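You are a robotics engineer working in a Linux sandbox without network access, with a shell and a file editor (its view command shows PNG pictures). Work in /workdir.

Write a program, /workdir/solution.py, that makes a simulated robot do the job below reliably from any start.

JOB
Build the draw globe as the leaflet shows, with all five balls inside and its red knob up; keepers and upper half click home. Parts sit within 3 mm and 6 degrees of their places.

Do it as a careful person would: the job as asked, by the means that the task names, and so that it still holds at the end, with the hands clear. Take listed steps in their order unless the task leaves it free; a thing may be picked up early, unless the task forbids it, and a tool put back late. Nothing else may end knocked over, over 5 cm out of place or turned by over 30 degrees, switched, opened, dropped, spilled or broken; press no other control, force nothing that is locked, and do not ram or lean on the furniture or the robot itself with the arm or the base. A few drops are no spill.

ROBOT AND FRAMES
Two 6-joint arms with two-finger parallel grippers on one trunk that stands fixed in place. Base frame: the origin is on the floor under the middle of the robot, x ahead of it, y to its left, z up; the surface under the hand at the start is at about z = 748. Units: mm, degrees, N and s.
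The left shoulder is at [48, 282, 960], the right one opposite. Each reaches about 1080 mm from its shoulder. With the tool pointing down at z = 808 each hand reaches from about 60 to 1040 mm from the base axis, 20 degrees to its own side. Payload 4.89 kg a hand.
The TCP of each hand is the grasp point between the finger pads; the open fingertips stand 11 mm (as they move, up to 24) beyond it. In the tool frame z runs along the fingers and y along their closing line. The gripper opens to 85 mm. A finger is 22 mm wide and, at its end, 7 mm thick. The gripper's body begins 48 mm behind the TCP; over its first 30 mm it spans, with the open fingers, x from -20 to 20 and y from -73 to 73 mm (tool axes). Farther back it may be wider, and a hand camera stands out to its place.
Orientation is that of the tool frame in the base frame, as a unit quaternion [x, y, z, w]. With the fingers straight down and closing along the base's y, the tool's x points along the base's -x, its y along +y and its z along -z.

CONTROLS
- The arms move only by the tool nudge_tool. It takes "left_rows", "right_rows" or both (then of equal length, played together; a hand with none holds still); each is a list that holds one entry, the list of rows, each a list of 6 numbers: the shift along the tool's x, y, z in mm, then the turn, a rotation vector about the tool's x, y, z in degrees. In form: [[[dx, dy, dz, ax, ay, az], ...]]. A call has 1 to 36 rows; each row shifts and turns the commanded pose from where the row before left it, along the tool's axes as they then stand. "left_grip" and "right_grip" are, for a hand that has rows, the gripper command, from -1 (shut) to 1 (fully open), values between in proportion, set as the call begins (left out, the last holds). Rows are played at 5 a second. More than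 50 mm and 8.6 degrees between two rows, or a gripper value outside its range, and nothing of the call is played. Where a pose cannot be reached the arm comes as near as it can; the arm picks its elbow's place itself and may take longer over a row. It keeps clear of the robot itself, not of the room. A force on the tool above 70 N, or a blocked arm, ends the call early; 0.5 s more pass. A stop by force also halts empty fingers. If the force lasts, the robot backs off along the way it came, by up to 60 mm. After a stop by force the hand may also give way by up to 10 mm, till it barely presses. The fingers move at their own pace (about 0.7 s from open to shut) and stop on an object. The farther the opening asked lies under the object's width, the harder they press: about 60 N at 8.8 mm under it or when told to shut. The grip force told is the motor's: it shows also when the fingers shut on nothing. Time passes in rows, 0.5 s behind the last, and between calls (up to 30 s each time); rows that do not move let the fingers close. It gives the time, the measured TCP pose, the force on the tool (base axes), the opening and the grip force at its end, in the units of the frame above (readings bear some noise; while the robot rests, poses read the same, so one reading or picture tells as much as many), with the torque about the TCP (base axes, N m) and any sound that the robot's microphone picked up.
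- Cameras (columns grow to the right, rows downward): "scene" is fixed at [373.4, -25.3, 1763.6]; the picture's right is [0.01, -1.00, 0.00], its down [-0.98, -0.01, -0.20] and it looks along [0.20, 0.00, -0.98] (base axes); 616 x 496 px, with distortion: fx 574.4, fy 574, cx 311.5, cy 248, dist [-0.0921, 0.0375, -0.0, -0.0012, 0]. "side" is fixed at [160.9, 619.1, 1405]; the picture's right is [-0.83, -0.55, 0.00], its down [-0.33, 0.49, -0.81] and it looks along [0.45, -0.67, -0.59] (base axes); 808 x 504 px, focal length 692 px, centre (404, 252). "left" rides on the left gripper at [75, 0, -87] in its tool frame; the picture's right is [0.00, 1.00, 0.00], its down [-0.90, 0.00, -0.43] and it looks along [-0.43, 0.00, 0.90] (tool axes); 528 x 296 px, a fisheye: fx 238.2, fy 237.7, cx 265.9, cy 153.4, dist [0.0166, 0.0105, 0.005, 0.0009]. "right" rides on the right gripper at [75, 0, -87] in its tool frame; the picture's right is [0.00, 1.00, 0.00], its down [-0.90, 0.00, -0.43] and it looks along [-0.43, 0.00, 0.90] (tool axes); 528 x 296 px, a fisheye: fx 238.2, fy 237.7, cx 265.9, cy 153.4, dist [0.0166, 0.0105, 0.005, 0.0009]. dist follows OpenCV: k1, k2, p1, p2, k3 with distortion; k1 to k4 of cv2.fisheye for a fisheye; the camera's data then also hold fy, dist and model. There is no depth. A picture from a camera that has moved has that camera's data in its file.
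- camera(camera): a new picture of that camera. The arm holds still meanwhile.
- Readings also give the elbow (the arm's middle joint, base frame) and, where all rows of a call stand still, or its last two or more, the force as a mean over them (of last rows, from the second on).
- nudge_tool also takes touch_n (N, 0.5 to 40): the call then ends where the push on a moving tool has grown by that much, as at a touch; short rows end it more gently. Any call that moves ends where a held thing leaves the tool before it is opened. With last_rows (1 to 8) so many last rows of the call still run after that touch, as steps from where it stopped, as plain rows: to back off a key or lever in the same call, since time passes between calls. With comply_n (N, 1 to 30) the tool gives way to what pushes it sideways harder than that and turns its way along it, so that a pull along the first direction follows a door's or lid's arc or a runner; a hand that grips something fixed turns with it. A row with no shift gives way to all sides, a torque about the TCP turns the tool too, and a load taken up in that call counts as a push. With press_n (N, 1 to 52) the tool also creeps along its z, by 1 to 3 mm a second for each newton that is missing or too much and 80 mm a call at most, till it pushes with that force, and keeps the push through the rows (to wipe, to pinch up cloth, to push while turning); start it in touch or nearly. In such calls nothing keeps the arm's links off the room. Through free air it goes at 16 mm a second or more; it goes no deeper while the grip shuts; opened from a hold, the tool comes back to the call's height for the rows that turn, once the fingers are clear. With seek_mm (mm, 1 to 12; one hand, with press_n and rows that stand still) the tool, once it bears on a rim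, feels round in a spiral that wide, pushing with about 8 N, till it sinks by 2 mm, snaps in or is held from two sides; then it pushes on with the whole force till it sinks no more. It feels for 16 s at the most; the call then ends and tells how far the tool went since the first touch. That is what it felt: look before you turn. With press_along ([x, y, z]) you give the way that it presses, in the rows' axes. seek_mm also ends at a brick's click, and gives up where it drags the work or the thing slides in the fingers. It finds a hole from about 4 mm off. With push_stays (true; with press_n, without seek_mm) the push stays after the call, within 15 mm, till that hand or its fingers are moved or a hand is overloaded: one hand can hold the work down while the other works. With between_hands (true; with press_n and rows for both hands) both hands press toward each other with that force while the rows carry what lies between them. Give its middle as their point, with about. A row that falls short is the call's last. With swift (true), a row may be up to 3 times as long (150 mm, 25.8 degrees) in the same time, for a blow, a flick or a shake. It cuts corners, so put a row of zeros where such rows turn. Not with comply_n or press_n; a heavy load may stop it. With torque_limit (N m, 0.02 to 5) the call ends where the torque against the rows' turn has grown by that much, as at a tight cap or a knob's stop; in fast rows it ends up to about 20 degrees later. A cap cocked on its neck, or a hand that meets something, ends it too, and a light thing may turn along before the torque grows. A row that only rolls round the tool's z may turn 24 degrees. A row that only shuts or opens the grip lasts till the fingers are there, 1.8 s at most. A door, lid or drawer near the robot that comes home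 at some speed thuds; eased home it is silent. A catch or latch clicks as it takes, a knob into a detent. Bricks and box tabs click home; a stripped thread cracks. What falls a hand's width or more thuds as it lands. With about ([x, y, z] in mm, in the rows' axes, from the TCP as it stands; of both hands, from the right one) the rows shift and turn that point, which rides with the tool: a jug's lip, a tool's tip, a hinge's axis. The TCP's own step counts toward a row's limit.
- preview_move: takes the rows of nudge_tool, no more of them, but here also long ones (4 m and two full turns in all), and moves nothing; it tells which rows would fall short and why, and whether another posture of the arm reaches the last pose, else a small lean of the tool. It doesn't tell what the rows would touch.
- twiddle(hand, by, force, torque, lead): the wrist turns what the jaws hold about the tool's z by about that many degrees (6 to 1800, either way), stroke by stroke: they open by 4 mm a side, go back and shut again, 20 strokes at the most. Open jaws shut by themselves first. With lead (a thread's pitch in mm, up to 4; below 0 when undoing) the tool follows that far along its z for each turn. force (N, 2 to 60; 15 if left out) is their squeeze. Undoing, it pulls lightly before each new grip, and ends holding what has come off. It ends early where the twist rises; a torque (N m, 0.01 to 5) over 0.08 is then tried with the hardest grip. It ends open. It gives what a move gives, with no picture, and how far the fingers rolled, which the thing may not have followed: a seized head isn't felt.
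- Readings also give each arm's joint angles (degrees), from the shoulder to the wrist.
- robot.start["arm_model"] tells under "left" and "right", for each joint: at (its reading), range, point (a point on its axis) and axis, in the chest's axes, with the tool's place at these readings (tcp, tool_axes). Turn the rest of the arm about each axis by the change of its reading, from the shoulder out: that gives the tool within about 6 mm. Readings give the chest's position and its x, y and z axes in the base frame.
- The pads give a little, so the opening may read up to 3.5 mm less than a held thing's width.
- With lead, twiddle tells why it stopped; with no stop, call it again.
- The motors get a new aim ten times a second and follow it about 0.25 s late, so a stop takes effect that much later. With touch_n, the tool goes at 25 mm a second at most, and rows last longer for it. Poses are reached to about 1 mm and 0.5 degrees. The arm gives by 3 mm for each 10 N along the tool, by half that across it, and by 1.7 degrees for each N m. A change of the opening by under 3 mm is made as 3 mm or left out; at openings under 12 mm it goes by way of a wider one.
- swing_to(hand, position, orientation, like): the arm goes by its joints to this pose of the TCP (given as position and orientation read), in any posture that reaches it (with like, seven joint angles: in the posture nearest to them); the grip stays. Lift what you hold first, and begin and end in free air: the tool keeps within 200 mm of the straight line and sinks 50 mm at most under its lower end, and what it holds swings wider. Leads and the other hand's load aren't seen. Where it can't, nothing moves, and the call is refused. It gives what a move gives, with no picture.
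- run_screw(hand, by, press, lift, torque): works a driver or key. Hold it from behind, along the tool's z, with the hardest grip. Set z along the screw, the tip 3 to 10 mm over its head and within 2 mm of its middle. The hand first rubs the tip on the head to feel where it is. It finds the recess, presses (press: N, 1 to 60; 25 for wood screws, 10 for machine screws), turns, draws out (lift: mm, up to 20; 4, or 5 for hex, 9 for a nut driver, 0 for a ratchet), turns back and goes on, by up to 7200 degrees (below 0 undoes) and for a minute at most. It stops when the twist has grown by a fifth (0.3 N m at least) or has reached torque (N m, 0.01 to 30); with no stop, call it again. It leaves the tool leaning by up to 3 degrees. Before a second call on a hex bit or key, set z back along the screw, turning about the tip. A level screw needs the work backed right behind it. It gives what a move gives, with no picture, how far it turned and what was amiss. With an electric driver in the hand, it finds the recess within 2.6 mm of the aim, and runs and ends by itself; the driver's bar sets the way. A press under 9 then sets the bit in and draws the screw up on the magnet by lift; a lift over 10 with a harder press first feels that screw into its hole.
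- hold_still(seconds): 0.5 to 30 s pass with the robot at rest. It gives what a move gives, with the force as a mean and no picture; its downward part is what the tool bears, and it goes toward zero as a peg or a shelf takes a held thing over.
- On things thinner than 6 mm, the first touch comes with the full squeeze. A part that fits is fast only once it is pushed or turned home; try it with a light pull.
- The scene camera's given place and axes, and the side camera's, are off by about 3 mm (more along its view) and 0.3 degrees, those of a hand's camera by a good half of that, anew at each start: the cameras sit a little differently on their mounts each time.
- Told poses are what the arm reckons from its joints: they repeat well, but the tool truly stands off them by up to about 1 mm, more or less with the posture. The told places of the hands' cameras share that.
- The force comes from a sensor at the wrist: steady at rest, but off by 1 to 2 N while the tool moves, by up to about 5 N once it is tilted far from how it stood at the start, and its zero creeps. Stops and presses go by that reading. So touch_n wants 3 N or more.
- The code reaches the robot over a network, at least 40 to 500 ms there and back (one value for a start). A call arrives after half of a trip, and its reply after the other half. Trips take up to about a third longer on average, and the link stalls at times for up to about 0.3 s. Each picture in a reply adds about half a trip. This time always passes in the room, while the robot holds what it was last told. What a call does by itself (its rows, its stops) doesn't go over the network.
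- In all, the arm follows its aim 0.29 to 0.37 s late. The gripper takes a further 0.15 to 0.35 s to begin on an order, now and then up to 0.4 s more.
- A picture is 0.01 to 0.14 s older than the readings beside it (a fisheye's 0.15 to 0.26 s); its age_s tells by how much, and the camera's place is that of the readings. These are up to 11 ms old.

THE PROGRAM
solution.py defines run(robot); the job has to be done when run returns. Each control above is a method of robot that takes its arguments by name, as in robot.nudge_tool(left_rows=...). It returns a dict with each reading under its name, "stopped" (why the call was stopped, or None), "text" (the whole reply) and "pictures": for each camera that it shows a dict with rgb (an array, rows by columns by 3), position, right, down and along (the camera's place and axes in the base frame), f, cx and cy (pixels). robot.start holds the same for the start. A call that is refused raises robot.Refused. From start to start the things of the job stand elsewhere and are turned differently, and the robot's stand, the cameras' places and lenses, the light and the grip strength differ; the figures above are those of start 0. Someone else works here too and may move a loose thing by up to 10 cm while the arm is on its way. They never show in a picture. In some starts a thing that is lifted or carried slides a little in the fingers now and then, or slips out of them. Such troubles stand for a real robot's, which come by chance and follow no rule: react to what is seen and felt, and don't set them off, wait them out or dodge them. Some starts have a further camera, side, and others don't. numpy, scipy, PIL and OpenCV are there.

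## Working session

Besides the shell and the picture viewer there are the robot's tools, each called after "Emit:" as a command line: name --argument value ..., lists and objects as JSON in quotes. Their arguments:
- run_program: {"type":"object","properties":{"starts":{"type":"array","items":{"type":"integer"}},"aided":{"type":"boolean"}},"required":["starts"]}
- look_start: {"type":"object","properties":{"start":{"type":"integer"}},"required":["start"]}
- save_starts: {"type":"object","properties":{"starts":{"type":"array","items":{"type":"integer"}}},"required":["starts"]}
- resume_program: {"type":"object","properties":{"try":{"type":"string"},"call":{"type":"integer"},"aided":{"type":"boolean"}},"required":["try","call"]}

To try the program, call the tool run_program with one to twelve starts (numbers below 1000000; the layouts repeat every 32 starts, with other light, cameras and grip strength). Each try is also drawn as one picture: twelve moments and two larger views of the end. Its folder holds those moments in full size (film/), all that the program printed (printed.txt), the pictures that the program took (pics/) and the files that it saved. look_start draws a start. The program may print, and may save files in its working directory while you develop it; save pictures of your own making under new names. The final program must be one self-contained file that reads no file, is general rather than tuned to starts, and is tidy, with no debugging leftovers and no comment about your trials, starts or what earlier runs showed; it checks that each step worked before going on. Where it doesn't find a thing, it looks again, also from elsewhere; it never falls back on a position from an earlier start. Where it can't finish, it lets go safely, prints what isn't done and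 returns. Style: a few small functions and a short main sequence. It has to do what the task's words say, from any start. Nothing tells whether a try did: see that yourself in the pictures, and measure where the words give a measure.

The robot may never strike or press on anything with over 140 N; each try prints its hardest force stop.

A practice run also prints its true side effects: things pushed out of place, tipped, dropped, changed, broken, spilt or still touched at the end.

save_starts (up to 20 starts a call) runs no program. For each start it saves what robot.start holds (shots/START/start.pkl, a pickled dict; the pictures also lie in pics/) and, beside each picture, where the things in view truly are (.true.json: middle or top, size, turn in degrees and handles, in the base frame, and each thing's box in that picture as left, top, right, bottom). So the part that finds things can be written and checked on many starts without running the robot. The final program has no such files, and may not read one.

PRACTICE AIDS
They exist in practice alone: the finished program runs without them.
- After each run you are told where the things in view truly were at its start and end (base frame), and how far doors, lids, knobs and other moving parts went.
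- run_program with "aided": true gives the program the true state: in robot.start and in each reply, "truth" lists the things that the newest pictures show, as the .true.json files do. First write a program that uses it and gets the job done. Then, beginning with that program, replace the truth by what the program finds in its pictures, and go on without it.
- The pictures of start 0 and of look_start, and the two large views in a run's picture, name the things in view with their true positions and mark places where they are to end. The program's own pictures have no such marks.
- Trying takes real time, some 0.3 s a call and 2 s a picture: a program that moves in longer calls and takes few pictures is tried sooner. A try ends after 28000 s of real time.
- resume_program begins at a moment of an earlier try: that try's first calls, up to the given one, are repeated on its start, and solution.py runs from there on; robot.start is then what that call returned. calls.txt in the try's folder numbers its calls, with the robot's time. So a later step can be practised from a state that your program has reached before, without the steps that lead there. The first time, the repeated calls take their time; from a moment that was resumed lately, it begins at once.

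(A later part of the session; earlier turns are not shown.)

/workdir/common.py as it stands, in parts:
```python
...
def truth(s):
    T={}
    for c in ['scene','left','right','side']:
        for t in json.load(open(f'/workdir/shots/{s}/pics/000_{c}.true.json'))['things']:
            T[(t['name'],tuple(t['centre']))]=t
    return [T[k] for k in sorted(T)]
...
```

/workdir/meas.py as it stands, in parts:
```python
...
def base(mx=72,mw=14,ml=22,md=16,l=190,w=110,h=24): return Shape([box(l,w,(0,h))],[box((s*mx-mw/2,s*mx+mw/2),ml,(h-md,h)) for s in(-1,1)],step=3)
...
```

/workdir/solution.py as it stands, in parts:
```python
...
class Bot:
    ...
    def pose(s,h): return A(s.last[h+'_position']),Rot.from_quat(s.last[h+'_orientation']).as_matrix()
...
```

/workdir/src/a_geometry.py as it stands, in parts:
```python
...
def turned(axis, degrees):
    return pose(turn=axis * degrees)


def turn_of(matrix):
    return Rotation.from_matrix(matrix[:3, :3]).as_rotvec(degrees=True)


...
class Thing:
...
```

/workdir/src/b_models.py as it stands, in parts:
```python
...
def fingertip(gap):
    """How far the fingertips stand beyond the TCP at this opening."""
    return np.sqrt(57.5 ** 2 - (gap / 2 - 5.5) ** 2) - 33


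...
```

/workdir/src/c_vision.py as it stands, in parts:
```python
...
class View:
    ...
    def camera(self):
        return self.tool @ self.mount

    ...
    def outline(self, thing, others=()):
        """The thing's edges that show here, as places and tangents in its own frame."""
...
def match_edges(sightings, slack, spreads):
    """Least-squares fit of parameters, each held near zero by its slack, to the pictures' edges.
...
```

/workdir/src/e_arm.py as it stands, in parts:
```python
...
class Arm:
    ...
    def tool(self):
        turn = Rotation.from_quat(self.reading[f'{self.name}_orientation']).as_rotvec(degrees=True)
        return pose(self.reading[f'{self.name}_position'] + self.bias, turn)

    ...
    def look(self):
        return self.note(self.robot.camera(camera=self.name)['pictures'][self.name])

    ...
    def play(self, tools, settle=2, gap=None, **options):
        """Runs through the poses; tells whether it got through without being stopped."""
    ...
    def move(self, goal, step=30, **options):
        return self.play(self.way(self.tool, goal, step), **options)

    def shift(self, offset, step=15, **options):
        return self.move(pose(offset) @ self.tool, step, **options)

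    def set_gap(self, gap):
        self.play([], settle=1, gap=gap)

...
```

```bash
cd /workdir; cat src/c_vision.py src/e_arm.py; cat dev.py common.py
```

```text
# ------------------------------------------------------------------ pictures

class View:
    """A hand camera's picture, with the hand's own fingers as they stood in it."""

    def __init__(self, picture, mount, gap):
        told = np.eye(4)
        told[:3] = np.stack([picture[key] for key in ('right', 'down', 'along', 'position')], 1)
        self.tool = told @ inv(CAMERA_MOUNT)
        self.mount = mount
        self.hand = Thing(gripper_shape(round(gap)), self.tool)
        self.focal = np.array([picture['f'], picture['fy']])
        self.centre = np.array([picture['cx'], picture['cy']])
        self.lens = np.array(picture['dist'])
        self.rgb = cv2.GaussianBlur(picture['rgb'].astype(np.float32), (0, 0), 0.6)
        light = cv2.GaussianBlur((picture['rgb'].astype(np.float32) / 255 + 0.1) ** GAMMA, (0, 0), 0.6)
        across, down = (cv2.Scharr(light, -1, dx, 1 - dx, scale=1 / 32) for dx in (1, 0))
        faint = (EDGE_CONTRAST * GAMMA * cv2.GaussianBlur(light, (0, 0), 2)) ** 2
        self.tensor = np.stack([across * across, across * down, down * down, faint], -1).mean(2)

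    @property
    def camera(self):
        return self.tool @ self.mount

    def pixels(self, local):
        """Where points given in the camera's frame appear."""
        aside = length(local[..., :2]) + 1e-9
        angle = np.arctan2(aside, local[..., 2])
        bent = angle * (1 + np.polyval([*self.lens[::-1], 0], angle ** 2))
        return local[..., :2] * (bent / aside)[..., None] * self.focal + self.centre

    def project(self, points):
        return self.pixels(carry(inv(self.camera), points))

    def within(self, pixels):
        size = np.array(self.rgb.shape[1::-1])
        return ((pixels > 2) & (pixels < size - 3)).all(-1) & (length(pixels - self.centre) < 262)

    def sees(self, points, things):
        """Which points lie in the picture with none of the things, nor the hand, before them."""
        seen = self.within(self.project(points))
        rays = self.camera[:3, 3] - points
        depth, rays = length(rays) - 25, unit(rays)
        gone = np.full(len(points), 0.7)
        for _ in range(40):
            active = np.flatnonzero(seen & (gone < depth))
            if not len(active):
                break
            room = distance([self.hand, *things], points[active] + gone[active, None] * rays[active])
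            seen[active] = room > -0.02
            gone[active] += np.maximum(room, 0.3 * gone[active].clip(max=12))
        return seen

    def outline(self, thing, others=()):
        """The thing's edges that show here, as places and tangents in its own frame."""
        eye = carry(inv(thing.pose), self.camera[:3, 3])
        skin = thing.shape.skin
        rays = unit(eye - skin[:, 0])
        rim = np.abs((rays * skin[:, 1]).sum(1)) < 0.087
        rims = np.stack([skin[rim, 0] + 0.05 * skin[rim, 1], np.cross(skin[rim, 1], rays[rim])], 1)
        edges = np.vstack([thing.shape.creases, rims])
        edges = edges[np.abs((unit(eye - edges[:, 0]) * edges[:, 1]).sum(1)) < 0.97]
        return edges[self.sees(carry(thing.pose, edges[:, 0]), [thing, *others])]

    def nearest_edges(self, spots, normals, spread):
        """How far along each normal the picture's edge lies (pixels), and how sure that is."""
        steps = np.arange(-np.ceil(5 * spread) - 1, np.ceil(5 * spread) + 2) / 2
        line = (spots[:, None] + steps[:, None] * normals[:, None]).astype(np.float32)
        tensor = cv2.remap(self.tensor, line, None, cv2.INTER_CUBIC)
        nx, ny = normals.T[..., None]
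        facing = (tensor[..., 0] * nx * nx + 2 * tensor[..., 1] * nx * ny + tensor[..., 2] * ny * ny).clip(1e-9)
        total = np.maximum(tensor[..., 0] + tensor[..., 2], facing)
        slope = np.sqrt(facing)
        before, here, after = slope[:, :-2], slope[:, 1:-1], slope[:, 2:]
        peak = (here > before) & (here >= after)
        offset = steps[1:-1] + peak * 0.25 * (before - after) / np.minimum(before - 2 * here + after, -1e-9)
        strength = (facing / (total + tensor[..., 3]))[:, 1:-1] ** 3
        weight = peak * strength * np.exp(-0.5 * (offset / spread) ** 2)
        vote = weight * np.sqrt(here)
        return (vote * offset).sum(1) / (vote.sum(1) + 1e-9), weight.max(1)


EDGE_CONTRAST = 0.015
GAMMA = 2.2


def image_normals(view, placing, edges):
    """Pixels of the edges under a thing-to-camera placing, and the normals to them there."""
    spots = view.pixels(carry(placing, edges[:, 0]))
    along = unit(view.pixels(carry(placing, edges[:, 0] + 0.1 * edges[:, 1])) - spots)
    return spots, along[:, ::-1] * (1, -1)


def match_edges(sightings, slack, spreads):
    """Least-squares fit of parameters, each held near zero by its slack, to the pictures' edges.

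    A sighting is (view, edges, placing), where placing(parameters) leads into the camera's frame.
    """
    values, nudges = np.zeros(len(slack)), 0.01 * np.eye(len(slack))
    for spread in spreads:
        normal_matrix = np.diag(np.array(slack, float) ** -2)
        pull = -normal_matrix @ values
        for view, edges, placing in sightings:
            spots, normals = image_normals(view, placing(values), edges)
            offsets, weights = view.nearest_edges(spots, normals, spread)
            moved = view.pixels(np.array([carry(placing(values + n), edges[:, 0]) for n in nudges]))
            rates = ((moved - spots) * normals).sum(-1) / 0.01
            normal_matrix += rates * weights @ rates.T
            pull += rates @ (weights * offsets)
        values += np.linalg.solve(normal_matrix, pull)
    return values


# ------------------------------------------------------------------ the arms

def blend(start, goal, spin, step):
    """Poses on the straight way to `goal`, going round by `spin` degrees about the tool's z."""
    swing = turn_of(inv(start) @ goal @ turned(Z, -spin))
    shift = goal[:3, 3] - start[:3, 3]
    count = int(max(length(shift) / step, (length(swing) + abs(spin)) / 7.5)) + 1
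    return [pose(t * shift) @ start @ pose(turn=t * swing) @ turned(Z, t * spin)
            for t in np.arange(1, count + 1) / count]


class Arm:
    """One arm: where it can reach, what room it takes up, and its calls to the robot."""

    def __init__(self, robot, name):
        self.robot, self.name = robot, name
        self.side = 1 if name == 'left' else -1
        self.mount, self.load, self.hold = CAMERA_MOUNT, None, None
        self.reading, self.bias = robot.start, np.zeros(3)
        self.note(robot.start['pictures'][name])

        model = robot.start['arm_model'][name]
        points, sideways = np.array(model['point']), np.array(model['axis'][1])
        in_plane = points - np.outer(points @ sideways, sideways)
        self.shoulder = points[0] + robot.start['chest position']
        self.offsets = (points[[3, 4, 5]] - points[0]) @ sideways
        self.upper_arm, self.forearm = length(in_plane[3] - in_plane[1]), length(in_plane[4] - in_plane[3])
        self.wrist = length(points[6, :2] - points[5, :2])
        self.hand = points[5, 2] - model['tcp'][2]

    @property
    def gap(self):
        return self.reading[f'{self.name}_finger_gap']

    @property
    def force(self):
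        return np.array(self.reading[f'{self.name}_contact_force'])

    @property
    def tool(self):
        turn = Rotation.from_quat(self.reading[f'{self.name}_orientation']).as_rotvec(degrees=True)
        return pose(self.reading[f'{self.name}_position'] + self.bias, turn)

    def note(self, picture):
        """A picture's place also tells by how much the pose readings are off."""
        view = View(picture, self.mount, self.gap)
        self.bias = self.bias + view.tool[:3, 3] - self.tool[:3, 3]
        return view

    def look(self):
        return self.note(self.robot.camera(camera=self.name)['pictures'][self.name])

    def posture(self, tools):
        """For tool poses: reachable or not, the last joint's angle, and the joints' places."""
        axis, centre = tools[:, :3, 2], tools[:, :3, 3] - self.hand * tools[:, :3, 2]
        out = centre - self.shoulder
        radius = np.maximum(length(out[:, :2]), 140)
        heading = np.arctan2(out[:, 1], out[:, 0]) - np.arcsin(self.offsets[2] / radius)
        ahead = np.outer(np.cos(heading), X) + np.outer(np.sin(heading), Y)
        sideways = np.cross(Z, ahead)
        link = np.cross(axis, sideways)
        slant, link = length(link), unit(link)
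        twist = np.degrees(np.arctan2((np.cross(link, -tools[:, :3, 0]) * axis).sum(1),
                                      (link * -tools[:, :3, 0]).sum(1)))
        wrist = centre - self.wrist * link
        reach = wrist - self.offsets[2] * sideways - self.shoulder
        span = length(reach)
        along = (self.upper_arm ** 2 - self.forearm ** 2 + span ** 2) / (2 * span)
        rise = np.sqrt((self.upper_arm ** 2 - along ** 2).clip(0))
        elbow = self.shoulder + along[:, None] * unit(reach) + rise[:, None] * np.cross(unit(reach), sideways)
        reachable = ((span < 0.975 * (self.upper_arm + self.forearm)) & (span > 240) & (radius > 260)
                     & (np.abs(twist) < 168) & (slant > 0.3) & ((link * ahead).sum(1) > -0.2))
        chain = [elbow + self.offsets[0] * sideways, self.shoulder + reach + self.offsets[1] * sideways,
                 wrist, centre, centre + 100 * axis]
        return reachable, twist, np.stack(chain, 1)

    def clearance(self, tools, things, gap=None, load=None):
        """The least room around arm, hand and load at each tool pose; -100 where out of reach."""
        tools = np.reshape(tools, (-1, 4, 4))
        reachable, _, chain = self.posture(tools)
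        shares = np.linspace(0, 1, 5)[:, None, None, None]
        links = chain[:, :-1] * shares + chain[:, 1:] * (1 - shares)
        room = (distance(things, links, True) - 75).min((0, 2))
        points = gripper_points(round(self.gap if gap is None else gap))
        if load is not None:
            points = np.vstack([points, np.c_[load, np.zeros(len(load))]])
        for i in np.array_split(np.flatnonzero(reachable), 1 + len(tools) // 60):
            placed = points[:, :3] @ tools[i, :3, :3].transpose(0, 2, 1) + tools[i, None, :3, 3]
            room[i] = np.minimum(room[i], (distance(things, placed, True) - points[:, 3]).min(1))
        return np.where(reachable, room, -100)

    def way(self, start, goal, step):
        twists = self.posture(np.array([start, goal]))[1]
        return blend(start, goal, twists[1] - twists[0], step)

    def play(self, tools, settle=2, gap=None, **options):
        """Runs through the poses; tells whether it got through without being stopped."""
        steps = [inv(a) @ b for a, b in zip([self.tool, *tools], tools)]
        rows = [[*map(float, step[:3, 3]), *map(float, turn_of(step))] for step in steps] + [[0.0] * 6] * settle
        if gap is not None:
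            options[f'{self.name}_grip'] = float(np.clip(gap / 42.5 - 1, -1, 1))
        for first in range(0, len(rows), 36):
            self.reading = self.robot.nudge_tool(**{f'{self.name}_rows': [rows[first:first + 36]]}, **options)
            if self.reading['stopped']:
                break
        if self.load:
            self.load.pose = self.tool @ self.hold
        return not self.reading['stopped']

    def move(self, goal, step=30, **options):
        return self.play(self.way(self.tool, goal, step), **options)

    def shift(self, offset, step=15, **options):
        return self.move(pose(offset) @ self.tool, step, **options)

    def set_gap(self, gap):
        self.play([], settle=1, gap=gap)

    def route(self, goal, things, overhead):
        """A way to `goal` clear of the things: straight if short, else up, across and down."""
        start = self.tool
        load = carry(self.hold, self.load.shape.surface(8)) if self.load else None
        wanted = min(12, 0.8 * self.clearance([start, goal], things, load=load).min())
        far = bool(length(goal[:3, 3] - start[:3, 3]) > 130)
        best = -np.inf, None
        for height in [0, *np.arange(max(start[2, 3], goal[2, 3]), 1200, 25)]:
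            corners = [start, *[pose(Z * max(0, height - end[2, 3])) @ end for end in (start, goal)], goal]
            up, across, down = [self.way(a, b, 40) for a, b in zip(corners, corners[1:])]
            room = min(self.clearance(blend(corners[0], corners[1], 0, 10) + blend(corners[2], corners[3], 0, 10),
                                      things, load=load).min() - wanted,
                       self.clearance([corners[1], *self.way(corners[1], corners[2], 12)],
                                      things + [overhead] * far, load=load).min() - (12 if far else wanted))
            if room > best[0]:
                best = room, up + up[-1:] + across + across[-1:] + down if height else across
            if room >= 0:
                break
        return best[1]
import json,glob,os,cv2,numpy as np
def load(*names):
    g={}
    for n in names:
        f=glob.glob(f'/workdir/src/{n}*.py')[0]
        exec(compile(open(f).read(),f,'exec'),g)
    return g
def pic(path):
    p=json.load(open(path[:-4]+'.json')); p['rgb']=cv2.imread(path)[:,:,::-1].copy()
    for k in('position','right','down','along'): p[k]=np.array(p[k])
    return p
import json,pickle,cv2,numpy as np
def truth(s):
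    T={}
    for c in ['scene','left','right','side']:
        for t in json.load(open(f'/workdir/shots/{s}/pics/000_{c}.true.json'))['things']:
            T[(t['name'],tuple(t['centre']))]=t
    return [T[k] for k in sorted(T)]
def start(s): return pickle.load(open(f'/workdir/shots/{s}/start.pkl','rb'))
def bench_truth(s):
    T=truth(s); lo=[t for t in T if t['name']=='lower globe half'][0]
    fix={15:(640,80,0),18:(590,-20,0),30:(690,30,0)}
    if s%32 in fix: return fix[s%32]
    x,y=lo['centre'][:2]
    return (x-65,y-208,0) if lo['yaw']<0 else (x+65,y+208,180)
```

View /workdir/start0/pics/000_scene.png

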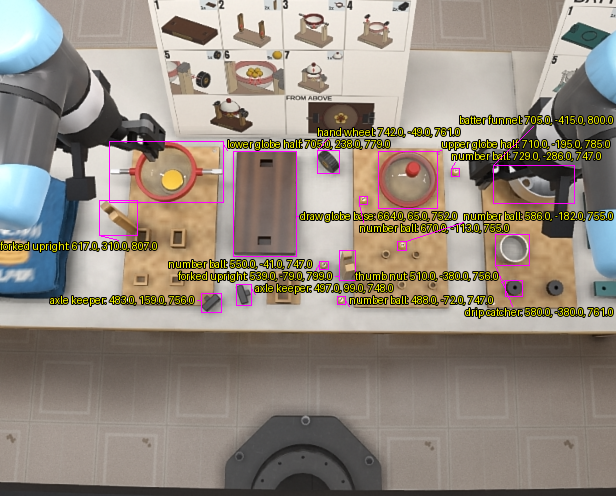

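```bash
cd /workdir; ls runs v shots/0/pics; python -c "
from common import *
for s in (0,12):
  for t in truth(s): print(t)
"
```

```text
runs:
003_start0
004_start12

shots/0/pics:
000_left.json
000_left.png
000_left.true.json
000_right.json
000_right.png
000_right.true.json
000_scene.json
000_scene.png
000_scene.true.json
000_side.json
000_side.png
000_side.true.json

v:
a.jpg
a.png
b.jpg
b.png
c.jpg
g00_base.png
g01_base.png
g02_base.png
g03_base.png
g04_lower.png
g05_lower.png
g06_lower.png
g07_lower.png
g08_keeper.png
g09_keeper.png
g10_keeper.png
g11_keeper.png
g12_keeper.png
g13_tray.png
g14_tray.png
g15_tray.png
g16_upright.png
g17_upright.png
g18_upright.png
g19_upright.png
g20_upright.png
g21_wheel.png
g22_wheel.png
g23_wheel.png
g24_wheel.png
g25_upper.png
g26_upper.png
g27_upper.png
g28_upper.png
g29_tray2.png
g30_tray2.png
g31_tray2.png
m0.jpg
m1.jpg
m2.jpg
m3.jpg
mount12.pkl
{'name': 'axle keeper', 'centre': [483.0, 159.0, 756.0], 'size': [16.0, 34.0, 21.0], 'yaw': -108.0, 'tilt': 90, 'foot_top_z': [748.0, 764.0], 'box': [385, 396, 405, 426]}
{'name': 'axle keeper', 'centre': [497.0, 99.0, 748.0], 'size': [16.0, 34.0, 21.0], 'yaw': -70.0, 'tilt': 90, 'foot_top_z': [740.0, 756.0], 'box': [397, 371, 425, 392]}
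{'name': 'batter funnel', 'centre': [705.0, -415.0, 800.0], 'size': [186.0, 107.0, 105.0], 'yaw': -90.0, 'tilt': 0, 'foot_top_z': [748.0, 853.0], 'box': [438, 101, 501, 169]}
{'name': 'draw globe base', 'centre': [664.0, 65.0, 752.0], 'size': [190.0, 110.0, 24.0], 'yaw': -180.0, 'tilt': 0, 'foot_top_z': [740.0, 764.0], 'box': [249, 267, 403, 371]}
{'name': 'drip catcher', 'centre': [580.0, -380.0, 761.0], 'size': [52.0, 52.0, 26.0], 'yaw': -90.0, 'tilt': 0, 'foot_top_z': [748.0, 774.0], 'box': [504, 178, 535, 205]}
{'name': 'forked upright', 'centre': [539.0, -79.0, 799.0], 'size': [14.0, 34.0, 118.0], 'yaw': -79.0, 'tilt': 0, 'foot_top_z': [740.0, 857.0], 'box': [441, 229, 470, 303]}
{'name': 'forked upright', 'centre': [617.0, 310.0, 807.0], 'size': [14.0, 34.0, 118.0], 'yaw': -48.0, 'tilt': 1, 'foot_top_z': [748.0, 866.0], 'box': [189, 373, 238, 455]}
{'name': 'hand wheel', 'centre': [742.0, -49.0, 761.0], 'size': [16.0, 43.0, 43.0], 'yaw': -46.0, 'tilt': 0, 'foot_top_z': [740.0, 783.0], 'box': [319, 239, 347, 267]}
{'name': 'lower globe half', 'centre': [705.0, 238.0, 779.0], 'size': [200.0, 108.0, 63.0], 'yaw': -90.0, 'tilt': 0, 'foot_top_z': [748.0, 811.0], 'box': [142, 302, 267, 403]}
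{'name': 'number ball', 'centre': [488.0, -72.0, 747.0], 'size': [15.0, 15.0, 15.0], 'yaw': -140.0, 'tilt': 0, 'foot_top_z': [740.0, 755.0], 'box': [476, 305, 487, 316]}
{'name': 'number ball', 'centre': [550.0, -41.0, 747.0], 'size': [15.0, 15.0, 15.0], 'yaw': -144.0, 'tilt': 0, 'foot_top_z': [740.0, 755.0], 'box': [429, 301, 439, 312]}
{'name': 'number ball', 'centre': [586.0, -182.0, 755.0], 'size': [15.0, 15.0, 15.0], 'yaw': -18.0, 'tilt': 0, 'foot_top_z': [748.0, 763.0]}
{'name': 'number ball', 'centre': [670.0, -113.0, 755.0], 'size': [15.0, 15.0, 15.0], 'yaw': -159.0, 'tilt': 0, 'foot_top_z': [748.0, 763.0], 'box': [389, 246, 398, 255]}
{'name': 'number ball', 'centre': [729.0, -286.0, 747.0], 'size': [15.0, 15.0, 15.0], 'yaw': -175.0, 'tilt': 0, 'foot_top_z': [740.0, 755.0], 'box': [417, 192, 425, 201]}
{'name': 'thumb nut', 'centre': [510.0, -380.0, 756.0], 'size': [28.0, 28.0, 17.0], 'yaw': -90.0, 'tilt': 0, 'foot_top_z': [748.0, 765.0], 'box': [547, 197, 564, 212]}
{'name': 'upper globe half', 'centre': [710.0, -195.0, 785.0], 'size': [108.0, 108.0, 75.0], 'yaw': -90.0, 'tilt': 0, 'foot_top_z': [748.0, 823.0], 'box': [370, 182, 433, 238]}
{'name': 'axle keeper', 'centre': [461.0, 97.0, 748.0], 'size': [16.0, 34.0, 21.0], 'yaw': -142.0, 'tilt': 90, 'foot_top_z': [740.0, 756.0], 'box': [384, 313, 401, 337]}
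{'name': 'axle keeper', 'centre': [531.0, 355.0, 748.0], 'size': [16.0, 34.0, 21.0], 'yaw': 59.0, 'tilt': 90, 'foot_top_z': [740.0, 756.0], 'box': [233, 423, 256, 454]}
{'name': 'batter funnel', 'centre': [705.0, -415.0, 800.0], 'size': [186.0, 107.0, 105.0], 'yaw': -90.0, 'tilt': 0, 'foot_top_z': [748.0, 853.0], 'box': [379, 68, 434, 131]}
{'name': 'draw globe base', 'centre': [640.0, 30.0, 752.0], 'size': [190.0, 110.0, 24.0], 'yaw': -90.0, 'tilt': 0, 'foot_top_z': [740.0, 764.0], 'box': [251, 214, 374, 312]}
{'name': 'drip catcher', 'centre': [580.0, -380.0, 761.0], 'size': [52.0, 52.0, 26.0], 'yaw': -90.0, 'tilt': 0, 'foot_top_z': [748.0, 774.0], 'box': [441, 136, 467, 160]}
{'name': 'forked upright', 'centre': [453.0, -35.0, 799.0], 'size': [14.0, 34.0, 118.0], 'yaw': 100.0, 'tilt': 0, 'foot_top_z': [740.0, 857.0], 'box': [426, 213, 452, 281]}
{'name': 'forked upright', 'centre': [529.0, 109.0, 799.0], 'size': [14.0, 34.0, 118.0], 'yaw': 58.0, 'tilt': 0, 'foot_top_z': [740.0, 857.0], 'box': [335, 250, 357, 323]}
{'name': 'hand wheel', 'centre': [749.0, 99.0, 761.0], 'size': [16.0, 43.0, 43.0], 'yaw': -179.0, 'tilt': 0, 'foot_top_z': [740.0, 783.0], 'box': [221, 244, 247, 273]}
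{'name': 'lower globe half', 'centre': [705.0, 238.0, 779.0], 'size': [200.0, 108.0, 63.0], 'yaw': -90.0, 'tilt': 0, 'foot_top_z': [748.0, 811.0], 'box': [134, 259, 238, 352]}
{'name': 'number ball', 'centre': [451.0, -273.0, 747.0], 'size': [15.0, 15.0, 15.0], 'yaw': 34.0, 'tilt': 0, 'foot_top_z': [740.0, 755.0], 'box': [489, 194, 497, 202]}
{'name': 'number ball', 'centre': [505.0, -21.0, 747.0], 'size': [15.0, 15.0, 15.0], 'yaw': -41.0, 'tilt': 0, 'foot_top_z': [740.0, 755.0], 'box': [399, 264, 409, 273]}
{'name': 'number ball', 'centre': [526.0, -11.0, 747.0], 'size': [15.0, 15.0, 15.0], 'yaw': -168.0, 'tilt': 99, 'foot_top_z': [736.0, 759.0], 'box': [385, 263, 394, 273]}
{'name': 'number ball', 'centre': [532.0, -220.0, 755.0], 'size': [15.0, 15.0, 15.0], 'yaw': 66.0, 'tilt': 0, 'foot_top_z': [748.0, 763.0], 'box': [437, 193, 445, 201]}
{'name': 'number ball', 'centre': [740.0, 12.0, 747.0], 'size': [15.0, 15.0, 15.0], 'yaw': 52.0, 'tilt': 0, 'foot_top_z': [740.0, 755.0], 'box': [268, 233, 277, 242]}
{'name': 'thumb nut', 'centre': [510.0, -380.0, 756.0], 'size': [28.0, 28.0, 17.0], 'yaw': -90.0, 'tilt': 0, 'foot_top_z': [748.0, 765.0], 'box': [479, 152, 493, 164]}
{'name': 'upper globe half', 'centre': [706.0, -158.0, 785.0], 'size': [108.0, 108.0, 75.0], 'yaw': -165.0, 'tilt': 0, 'foot_top_z': [748.0, 823.0], 'box': [313, 155, 372, 207]}
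```

```bash
cd /workdir; ls runs/003_start0 runs/003_start0/pics | head -60; cat meas.py | head -80; cat mont.py crop.py
```

```text
runs/003_start0:
calls.txt
film
film.png
pics
printed.txt
solution.py

runs/003_start0/pics:
000_left.json
000_left.png
000_right.json
000_right.png
000_scene.json
000_scene.png
000_side.json
000_side.png
004_left.json
004_left.png
007_left.json
007_left.png
009_left.json
009_left.png
011_left.json
011_left.png
014_left.json
014_left.png
017_left.json
017_left.png
020_left.json
020_left.png
022_left.json
022_left.png
024_left.json
024_left.png
027_left.json
027_left.png
029_left.json
029_left.png
031_left.json
031_left.png
034_left.json
034_left.png
037_right.json
037_right.png
040_right.json
040_right.png
042_right.json
042_right.png
046_right.json
046_right.png
049_right.json
049_right.png
050_scene.json
050_scene.png
import pickle,sys
from dev import *
from scipy.spatial.transform import Rotation
globals().update(load('a_','b_','c_'))
L=pickle.load(open('runs/004_start12/log.pkl','rb'))
V=[View(q,CAMERA_MOUNT,85) for tag,h,q,_,_ in L]; TAG=[l[0] for l in L]
def overlay(thing,views,out,size=470,cols=4,pad=6,others=()):
    T=[]
    for v in views:
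        e=v.outline(thing,others)
        if not len(e): continue
        uv=v.project(carry(thing.pose,e[:,0])); c=(uv.min(0)+uv.max(0))/2; r=(uv.max(0)-uv.min(0)).max()/2+pad
        s=size/2/r; M=np.array([[s,0,size/2-s*c[0]],[0,s,size/2-s*c[1]]])
        im=cv2.warpAffine((255*(v.rgb[:,:,::-1]/255)**0.75).clip(0,255).astype(np.uint8),M,(size,size),flags=cv2.INTER_CUBIC)
        for p in uv@M[:,:2].T+M[:,2]: cv2.circle(im,(int(p[0]*4),int(p[1]*4)),5,(0,255,0),-1,cv2.LINE_AA,2)
        T.append(im)
    while len(T)%cols: T.append(np.zeros_like(T[0]))
    im=np.vstack([np.hstack(T[i:i+cols]) for i in range(0,len(T),cols)])
    if out: cv2.imwrite(out,im)
    return im
def dimfit(make,dims,T0,views,slack=(5,5,2,.1,.1,5),spreads=(2,2,1.5,1,1,.7,.7,.7,.7),dslack=3,mount=False,step=2):
    """fit pose and named dimensions; edges move with the solids they came from"""
    names=list(dims); d=np.array([dims[n] for n in names],float); T=T0.copy(); d0=d.copy()
    for spread in spreads:
        sh=make(**dict(zip(names,d))); th=Thing(sh,T)
        shs=[make(**dict(zip(names,d+0.05*e))) for e in np.eye(len(d))]
        n=6+len(d)+6; H=np.diag(np.array([*slack]+[dslack]*len(d)+([2,2,2,.3,.3,.3] if mount else [1e-4]*6),float)**-2); g=np.zeros(n); sc=[]
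        g[6:6+len(d)]=(d0-d)/dslack**2
        for v in views:
            e=v.outline(th)
            if not len(e): continue
            P=inv(v.camera)@T; uv,nr=image_normals(v,P,e); off,w=v.nearest_edges(uv,nr,spread); sc.append(w)
            J=[]
            for k in np.eye(6)*.01: J.append(v.pixels(carry(inv(v.camera)@pose(T[:3,3]+k[:3],k[3:])@pose(-T[:3,3])@T,e[:,0])))
            allS=sh.solids+sh.holes+sh.marks
            D=np.array([np.abs(solid_distance(s,e[:,0].copy())) for s in allS])
            for s2 in shs:
                # motion of each edge point: least squares on the faces it lies on
                A=np.tile(1e-4*np.eye(3),(len(e),1,1)); b=np.zeros((len(e),3))
                for i,(s,sn) in enumerate(zip(allS,s2.solids+s2.holes+s2.marks)):
                    on=D[i]<0.08; loc=carry(inv(s[1]),e[:,0]); newp=carry(sn[1],loc/s[2]*sn[2])-e[:,0]
                    if s[0]=='box': N=[(np.tile(s[1][:3,a],(len(e),1)),np.abs(np.abs(loc[:,a])-s[2][a])<.08) for a in range(3)]
                    elif s[0]=='rod': N=[(np.tile(s[1][:3,2],(len(e),1)),np.abs(np.abs(loc[:,2])-s[2][2])<.08),(unit(loc*[1,1,0])@s[1][:3,:3].T,np.abs(length(loc[:,:2])-s[2][0])<.08)]
                    else: N=[(unit(loc),on)]
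                    for nn,m in N:
                        m=m&on; A+=m[:,None,None]*nn[:,:,None]*nn[:,None]; b+=(m*(nn*newp).sum(1))[:,None]*nn
                J.append(v.pixels(carry(P,e[:,0]+np.linalg.solve(A,b[...,None])[...,0]/5)))
            for k in np.eye(6)*.01: J.append(v.pixels(carry(inv(v.mount@pose(k[:3],k[3:]))@inv(v.tool)@T,e[:,0])))
            J=((np.array(J)-uv)*nr).sum(-1)/.01
            H+=J*w@J.T; g+=J@(w*off)
        x=np.linalg.solve(H,g); T=pose(T[:3,3]+x[:3],x[3:6])@pose(-T[:3,3])@T; d+=x[6:-6]
        if mount:
            m=views[0].mount@pose(x[-6:-3],x[-3:])
            for v in V: v.mount=m
    print('pose',np.round(T[:3,3],2),np.round(turn_of(T),2),'score',np.concatenate(sc).mean().round(2),{n:round(float(a),1) for n,a in zip(names,d)})
    if mount: print('mount',np.round(m[:3,3]-CAMERA_MOUNT[:3,3],2),np.round(turn_of(inv(CAMERA_MOUNT)@m),2))
    return Thing(make(**dict(zip(names,d))),T)
def tagged(*t): return [v for v,a in zip(V,TAG) if a in t]
def base(mx=72,mw=14,ml=22,md=16,l=190,w=110,h=24): return Shape([box(l,w,(0,h))],[box((s*mx-mw/2,s*mx+mw/2),ml,(h-md,h)) for s in(-1,1)],step=3)
def bench(x0=-165,x1=132,a0=123,a1=289,b0=-295,b1=-126,th=8,ux=-46,uy0=190,uy1=255,uw=25,ul=33,uh=14,kx=-120,kw=25,kl=20,kh=8,hx=-132,hp=57,hq=57,ht=4,hw=27,hl=54,hh=16,wall=4):
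    S=[box((x0,x1),(a0,a1),(0,th)),box((x0,x1),(b0,b1),(0,th)),box(hq,hp,(0,ht),pose((hx,0,0)))];H=[]
    for (x,y,w,l,z0,z1) in [(ux,uy0,uw,ul,th,th+uh),(ux,uy1,uw,ul,th,th+uh),(kx,uy0,kw,kl,th,th+kh),(kx,uy1,kw,kl,th,th+kh),(hx,0,hw,hl,ht,hh)]:
        S.append(box(l,w,(z0,z1),pose((x,y,0)))); H.append(box(l-2*wall,w-2*wall,(z0,z1),pose((x,y,0))))
    return Shape(S,H,step=4)
def upright(t=14,w=34,h=118,tw=22,tl=16,sw=10,sd=18): return Shape([box(t,w,(tl,h)),box(t,tw,(0,tl))],[box(t,sw,(h-sd,h))],step=2)
def keeper(t=16,w=34,h=12,tw=9,tt=13,tl=9): return Shape([box(t,w,(0,h)),box(tt,tw,(-tl,0))],step=1.5)
def wheel(r=21.5,t=16,b=15,s=9): return Shape([rod(r,t,ALONG_X)],[box(t,s,s)],marks=[box(t,b,b)],step=1.5)
def lower(ro=54,ri=47,top=7,bot=-7,hr=7,hx=66,ar=4,sx=82,sq=9,end=100,dr=16,dz=-46):
    return Shape([rod(ro,(bot,top)),rod(hr,2*hx,ALONG_X),rod(ar,2*sx,ALONG_X),box((sx,end),sq,sq),box((-end,-sx),sq,sq)],[rod(ri,(bot,top))],marks=[rod(dr,(dz-.01,dz))],step=3)
def upper(ro=54,ri=46,z0=6,z1=11,sr=46,si=43,kr=11,k0=56,k1=75):
    return Shape([rod(ro,(z0,z1)),rod(kr,(k0,k1)),rod(sr,(0,z0))],[rod(si,(0,z1))],step=3)
import sys,cv2,numpy as np,glob
out,scale,cols=sys.argv[1],float(sys.argv[2]),int(sys.argv[3])
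T=[]
for f in sys.argv[4:]:
    im=cv2.imread(f); im=cv2.resize(im,None,fx=scale,fy=scale,interpolation=cv2.INTER_CUBIC if scale>1 else cv2.INTER_AREA)
    cv2.putText(im,f.split('/')[-1][:-4],(4,16),0,0.5,(0,200,0),2); T.append(im)
h=max(t.shape[0] for t in T); w=max(t.shape[1] for t in T)
T=[np.pad(t,((0,h-t.shape[0]),(0,w-t.shape[1]),(0,0))) for t in T]
while len(T)%cols: T.append(np.zeros_like(T[0]))
cv2.imwrite(out,np.vstack([np.hstack(T[i:i+cols]) for i in range(0,len(T),cols)]),[1,93])
import sys,cv2
f,x0,y0,x1,y1,s,o=sys.argv[1],*map(int,sys.argv[2:7]),sys.argv[7]
im=cv2.imread(f)[y0:y1,x0:x1]
cv2.imwrite(o,cv2.resize(im,None,fx=s,fy=s,interpolation=cv2.INTER_CUBIC))
```

```bash
cd /workdir; python mont.py v/m.jpg 0.9 3 v/g00_base.png v/g04_lower.png v/g08_keeper.png v/g16_upright.png v/g21_wheel.png v/g25_upper.png v/g13_tray.png v/g29_tray2.png v/g06_lower.png
```

```text
(no output)
```

View /workdir/v/m.jpg

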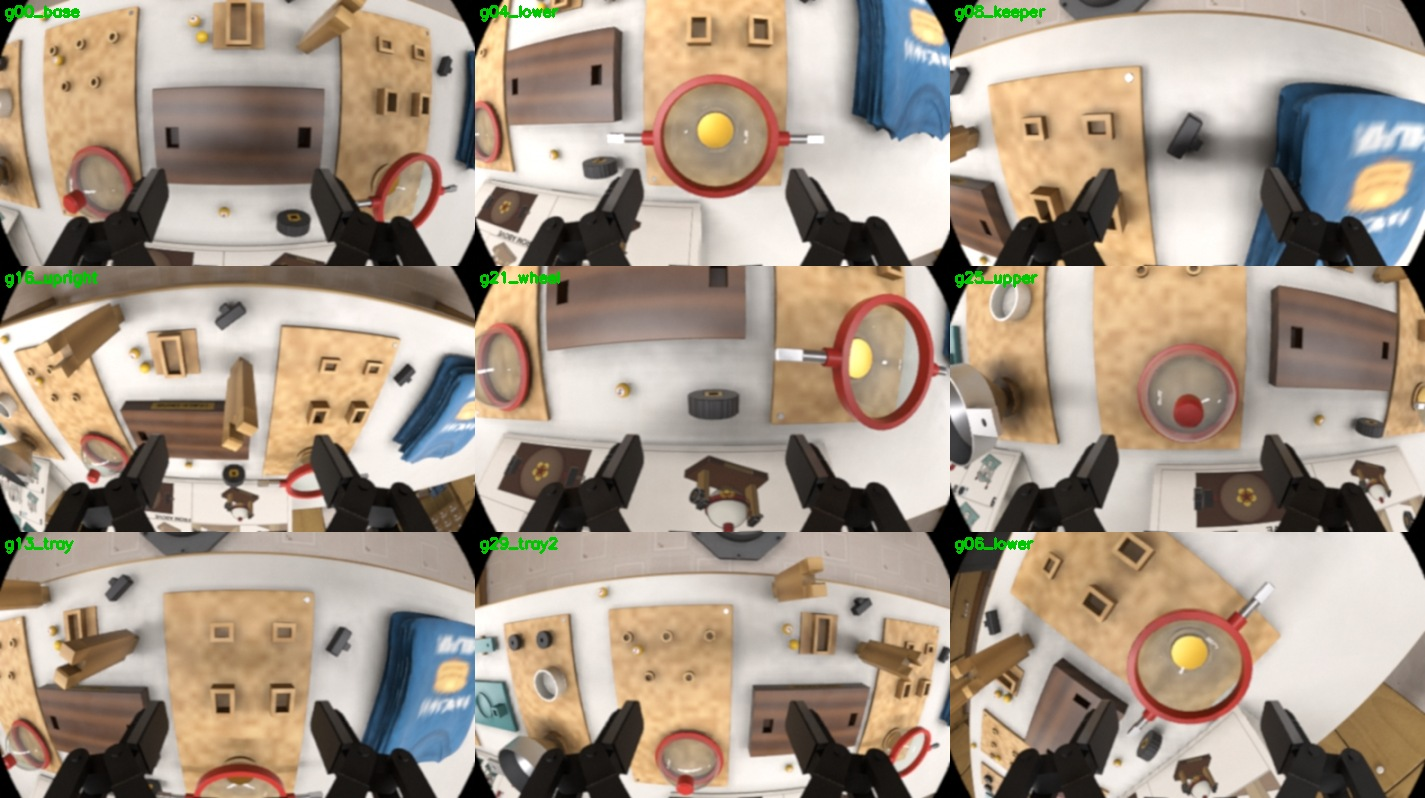

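```bash
cd /workdir; cat > build.sh <<'EOF'
#!/bin/sh
# usage: build.sh [snippet ...]   (snippets from exp/ are appended)
cd /workdir
cat src/*.py > solution.py
for f in "$@"; do cat exp/$f.py >> solution.py; done
python -c "import ast;ast.parse(open('/workdir/solution.py').read())" && wc -l solution.py
EOF
chmod +x build.sh; mkdir -p exp
cat > exp/util.py <<'EOF'


# ---- experiment helpers
import pickle, time
np.set_printoptions(precision=1, suppress=True, linewidth=200)

def shifted(where, values):
    return pose(where[:3, 3] + values[:3], values[3:6]) @ pose(-where[:3, 3]) @ where

def refine0(thing, views, others=(), slack=(5, 5, 1, .1, .1, 5), spreads=((3, 3, 2, 1.5), (1, 1, .7, .7))):
    for sp in spreads:
        s = [(v, v.outline(thing, others), lambda x, v=v: inv(v.camera) @ shifted(thing.pose, x)) for v in views]
        thing.pose = shifted(thing.pose, match_edges([q for q in s if len(q[1])], slack, sp))
    return thing

def calib0(arm, views, things):
    for sp in (3, 3, 2, 2), (1.5, 1, 1), (.7, .7, .7):
        s = [(v, v.outline(t, [o for o in things if o is not t]),
              lambda x, v=v, t=t, i=i: inv(v.camera @ pose(x[:3], x[3:6])) @ shifted(t.pose, x[6 + 6 * i:]))
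             for v in views for i, t in enumerate(things)]
        x = match_edges([q for q in s if len(q[1])], (1.5, 1.5, 1.5, .3, .3, .3) + (3, 3, .3, .01, .01, 2) * len(things), sp)
        arm.mount = arm.mount @ pose(x[:3], x[3:6])
        for v in views: v.mount = arm.mount
        for i, t in enumerate(things): t.pose = shifted(t.pose, x[6 + 6 * i:])
    print('mount', arm.mount[:3, 3] - CAMERA_MOUNT[:3, 3], np.round(turn_of(inv(CAMERA_MOUNT) @ arm.mount), 2).tolist())

def ps(T): return f'{T[:3,3]} {turn_of(T)}'
def rep(arm, tag):
    r = arm.reading; n = arm.name
    print(f"[{tag}] t={r['t']:.1f} pos={arm.tool[:3,3]} F={arm.force} T={np.round(r[n+'_ft_torque'],2).tolist()} gap={arm.gap:.1f} gf={r[n+'_gripper_force']:.0f} stop={r['stopped']}",
          {k: v for k, v in r.items() if not k.startswith(('left', 'right', 'chest')) and k not in ('t', 'stopped', 'text', 'pictures', 'truth')})
def down(at, yaw=0, tilt=0):
    return pose(at, Z * yaw) @ DOWN @ turned(Y, tilt)
def gaze(point, dist, yaw, tilt=0):
    return down(point, yaw, tilt) @ pose(turn=turn_of(CAMERA_MOUNT)) @ pose(-dist * Z) @ inv(CAMERA_MOUNT)
def go(arm, goal, height=None, **k):
    t = arm.tool
    if height is None: return arm.move(goal, **k)
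    a, b = [pose(Z * max(0, height - e[2, 3])) @ e for e in (t, goal)]
    w = [arm.way(p, q, 35) for p, q in ((t, a), (a, b), (b, goal))]
    return arm.play(w[0] + w[0][-1:] + w[1] + w[1][-1:] + w[2], **k)
def tr(r, name): return [t for t in r.get('truth', []) if t['name'] == name]
def show(robot, *names):
    r = robot.camera(camera='side')
    for n in names:
        for t in tr(r, n): print('   truth', n, t['centre'], t['yaw'], t['tilt'], t['foot_top_z'])
EOF
cat > exp/e1.py <<'EOF'

def run(robot):
    L, R = Arm(robot, 'left'), Arm(robot, 'right')
    R.move(down((480, -560, 1120)))
    bench = Thing(BENCH, pose((640, 30, 740))); base = Thing(BASE, pose((640, 30, 740), -90 * Z))
    ups = [Thing(UPRIGHT, pose((529, 109, 740), 58 * Z)), Thing(UPRIGHT, pose((453, -35, 740), 100 * Z))]
    V = []
    for yaw, tilt, p in (0, 0, (600, 100, 740)), (90, 0, (580, 60, 740)), (-90, 0, (560, 20, 740)), (150, 0, (560, 0, 740)):
        g = gaze(np.array(p), 310, yaw, tilt)
        L.move(g); rep(L, 'view'); print('  err', ps(inv(g) @ L.tool)); V.append(L.look())
    calib0(L, V, [bench, base])
    print('bench', ps(bench.pose), 'base', ps(base.pose))
    for u in ups: refine0(u, V, [base]); print('upright', ps(u.pose))
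    for u, sx in zip(ups, (-73, 73)):
        grip = pose((0, 0, 117.5 - 33 + fingertip(14))) @ turned(Z, -90) @ DOWN
        go(L, pose(45 * Z) @ u.pose @ grip, 930, gap=40)
        v = L.look(); refine0(u, [v], [base], (3, 3, .5, .1, .1, 3)); print('upright', ps(u.pose))
        L.move(u.pose @ grip, 15); rep(L, 'at grip'); print('  err', ps(inv(u.pose @ grip) @ L.tool))
        L.set_gap(0); rep(L, 'shut')
        hold = inv(L.tool) @ u.pose
        L.shift(60 * Z); rep(L, 'lifted')
        seat = base.pose @ pose((sx, 0, 6))
        go(L, pose(45 * Z) @ seat @ inv(hold), 1010); v1 = L.look()
        L.move(pose(26 * Z) @ seat @ inv(hold)); rep(L, 'over'); v = L.look()
        u.pose = v.tool @ hold
        refine0(u, [v], [], (2, 2, 2, 1, 1, 1)); print('hold', ps(hold), '->', ps(inv(v.tool) @ u.pose))
        refine0(base, [v], [u], (2, 2, .5, .05, .05, 1)); print('base', ps(base.pose))
        seat = base.pose @ pose((sx, 0, 6))
        L.move(pose(22 * Z) @ seat @ inv(hold)); rep(L, 'pre')
        L.move(pose(-3 * Z) @ seat @ inv(hold), 3, touch_n=6); rep(L, 'in'); print(L.reading['text'])
        print('  off seat', ps(inv(seat) @ L.tool @ hold))
        L.play([], press_n=15, settle=6); rep(L, 'pressed'); print(L.reading['text'])
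        print('  off seat', ps(inv(seat) @ L.tool @ hold))
        L.look()
        L.set_gap(40); rep(L, 'open')
        L.shift(60 * Z); u.pose = seat
        show(robot, 'forked upright', 'draw globe base')
    pickle.dump((L.mount, base.pose), open('state.pkl', 'wb'))
EOF
./build.sh util e1
```

```text
590 solution.py
```

Emit:
run_program --starts '[12]' --aided true

```text
start 12: the program ran to its end; ended at 105 s after 43 calls; force stops 0; side effects: none; picture: runs/005_start12/film.png
truly, at the start (base frame, mm): draw globe base middle [640.0, 30.0, 752.0], turned -90.0 degrees; forked upright middle [529.0, 109.0, 799.0], turned 58.0 degrees; forked upright middle [453.0, -35.0, 799.0], turned 100.0 degrees; lower globe half middle [705.0, 238.0, 779.0], turned -90.0 degrees; number ball middle [532.0, -220.0, 755.0], turned 66.0 degrees; number ball middle [526.0, -11.0, 747.0], turned -168.0 degrees; number ball middle [451.0, -273.0, 747.0], turned 34.0 degrees; number ball middle [505.0, -21.0, 747.0], turned -41.0 degrees; number ball middle [740.0, 12.0, 747.0], turned 52.0 degrees; hand wheel middle [749.0, 99.0, 761.0], turned -179.0 degrees; axle keeper middle [531.0, 355.0, 748.0], turned 59.0 degrees; axle keeper middle [461.0, 97.0, 748.0], turned -142.0 degrees; upper globe half middle [706.0, -158.0, 785.0], turned -165.0 degrees; batter funnel middle [705.0, -415.0, 800.0], turned -90.0 degrees; drip catcher middle [580.0, -380.0, 761.0], turned -90.0 degrees; thumb nut middle [510.0, -380.0, 756.0], turned -90.0 degrees
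truly, at the end (base frame, mm): draw globe base middle [639.0, 30.0, 752.0], turned -90.0 degrees; forked upright middle [640.0, 103.0, 805.0], turned -90.0 degrees; forked upright middle [639.0, -43.0, 805.0], turned -90.0 degrees; lower globe half middle [705.0, 238.0, 779.0], turned -90.0 degrees; number ball middle [532.0, -220.0, 755.0], turned 66.0 degrees; number ball middle [526.0, -11.0, 747.0], turned -168.0 degrees; number ball middle [451.0, -273.0, 747.0], turned 34.0 degrees; number ball middle [505.0, -21.0, 747.0], turned -41.0 degrees; number ball middle [740.0, 12.0, 747.0], turned 52.0 degrees; hand wheel middle [749.0, 99.0, 761.0], turned -179.0 degrees; axle keeper middle [531.0, 355.0, 748.0], turned 59.0 degrees; axle keeper middle [461.0, 97.0, 748.0], turned -142.0 degrees; upper globe half middle [706.0, -158.0, 785.0], turned -165.0 degrees; draw globe leaflet middle [894.0, 9.0, 873.0], turned -90.0 degrees; bridge bar middle [510.0, -625.0, 754.0], turned -90.0 degrees; drip catcher middle [580.0, -380.0, 761.0], turned -90.0 degrees
 as the tool got {'stopped in row 10 (left hand)': "the force on the tool changed by as much as was asked; the commanded pose now lies on the row's line, as far along as the tool got"}
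t: 97.8
left_position: [639.8, -43.1, 856.3]
left_orientation: [1.0, 0.003, 0.001, -0.002]
left_contact_force: [-0.1, 0.2, 1.3]
left_ft_torque: [-0.02, -0.05, 0.01]
left_finger_gap: 14.1
left_gripper_force: 49.9
left_joint angles: [28.3, 41.5, 0.0, 75.8, 117.3, 90.2, -151.3]
left_elbow: [304.9, 280.0, 1277.8]
right_position: [481.2, -559.8, 1120.0]
right_orientation: [0.001, 1.0, 0.001, 0.0]
right_contact_force: [0.3, -0.3, -0.1]
right_ft_torque: [0.04, 0.05, 0.01]
right_finger_gap: 85.1
right_gripper_force: 0.0
right_joint angles: [-36.0, -9.3, 0.0, 101.8, 92.4, 89.9, -35.9]
right_elbow: [8.9, -374.1, 1379.1]
left joints allow a turn about the tool's z of: [20.0, -320.0]
chest position: [0.0, -0.0, 959.7]
chest axes: [[1.0, 0.0, 0.0], [0.0, 1.0, 0.0], [0.0, 0.0, 1.0]]
stopped in row 10 (left hand): the force on the tool changed by as much as was asked; the commanded pose now lies on the row's line, as far along as the tool got
  off seat [ 0.5 -0.1  1.9] [-0.1  0.1  0.2]
[pressed] t=99.9 pos=[639.4 -44.  856. ] F=[-2.9  2.1 14.3] T=[0.07, 0.02, -0.01] gap=14.1 gf=49 stop=None {}
t: 99.9
left_position: [639.9, -43.3, 856.3]
left_orientation: [1.0, 0.003, 0.003, -0.003]
left_contact_force: [-2.9, 2.1, 14.3]
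left_mean force: [-2.83, 1.89, 13.4]
left_ft_torque: [0.07, 0.02, -0.01]
left_finger_gap: 14.1
left_gripper_force: 49.4
left_joint angles: [28.3, 41.6, 0.0, 75.8, 117.4, 90.4, -151.4]
left_elbow: [304.9, 280.0, 1277.8]
right_position: [480.8, -559.7, 1120.3]
right_orientation: [0.001, 1.0, 0.001, 0.0]
right_contact_force: [0.1, -0.2, -0.1]
right_mean force: [0.09, -0.1, -0.02]
right_ft_torque: [0.04, 0.01, 0.01]
right_finger_gap: 85.1
right_gripper_force: 0.0
right_joint angles: [-36.0, -9.3, 0.0, 101.8, 92.4, 89.9, -35.9]
right_elbow: [8.9, -374.1, 1379.1]
left joints allow a turn about the tool's z of: [20.0, -320.0]
chest position: [-0.3, 0.1, 959.7]
chest axes: [[1.0, 0.0, 0.0004], [0.0, 1.0, -0.0001], [-0.0004, 0.0001, 1.0]]
  off seat [0.5 0.5 1.9] [0.2 0.2 0.2]
[open] t=102.3 pos=[640.  -44.1 856.3] F=[0.1 0.2 0.1] T=[-0.01, 0.0, 0.01] gap=40.0 gf=0 stop=None {}
   truth forked upright [640.0, 103.0, 805.0] -90.0 0 [746.0, 864.0]
   truth forked upright [639.0, -43.0, 805.0] -90.0 0 [746.0, 864.0]
   truth draw globe base [639.0, 30.0, 752.0] -90.0 0 [740.0, 764.0]
```

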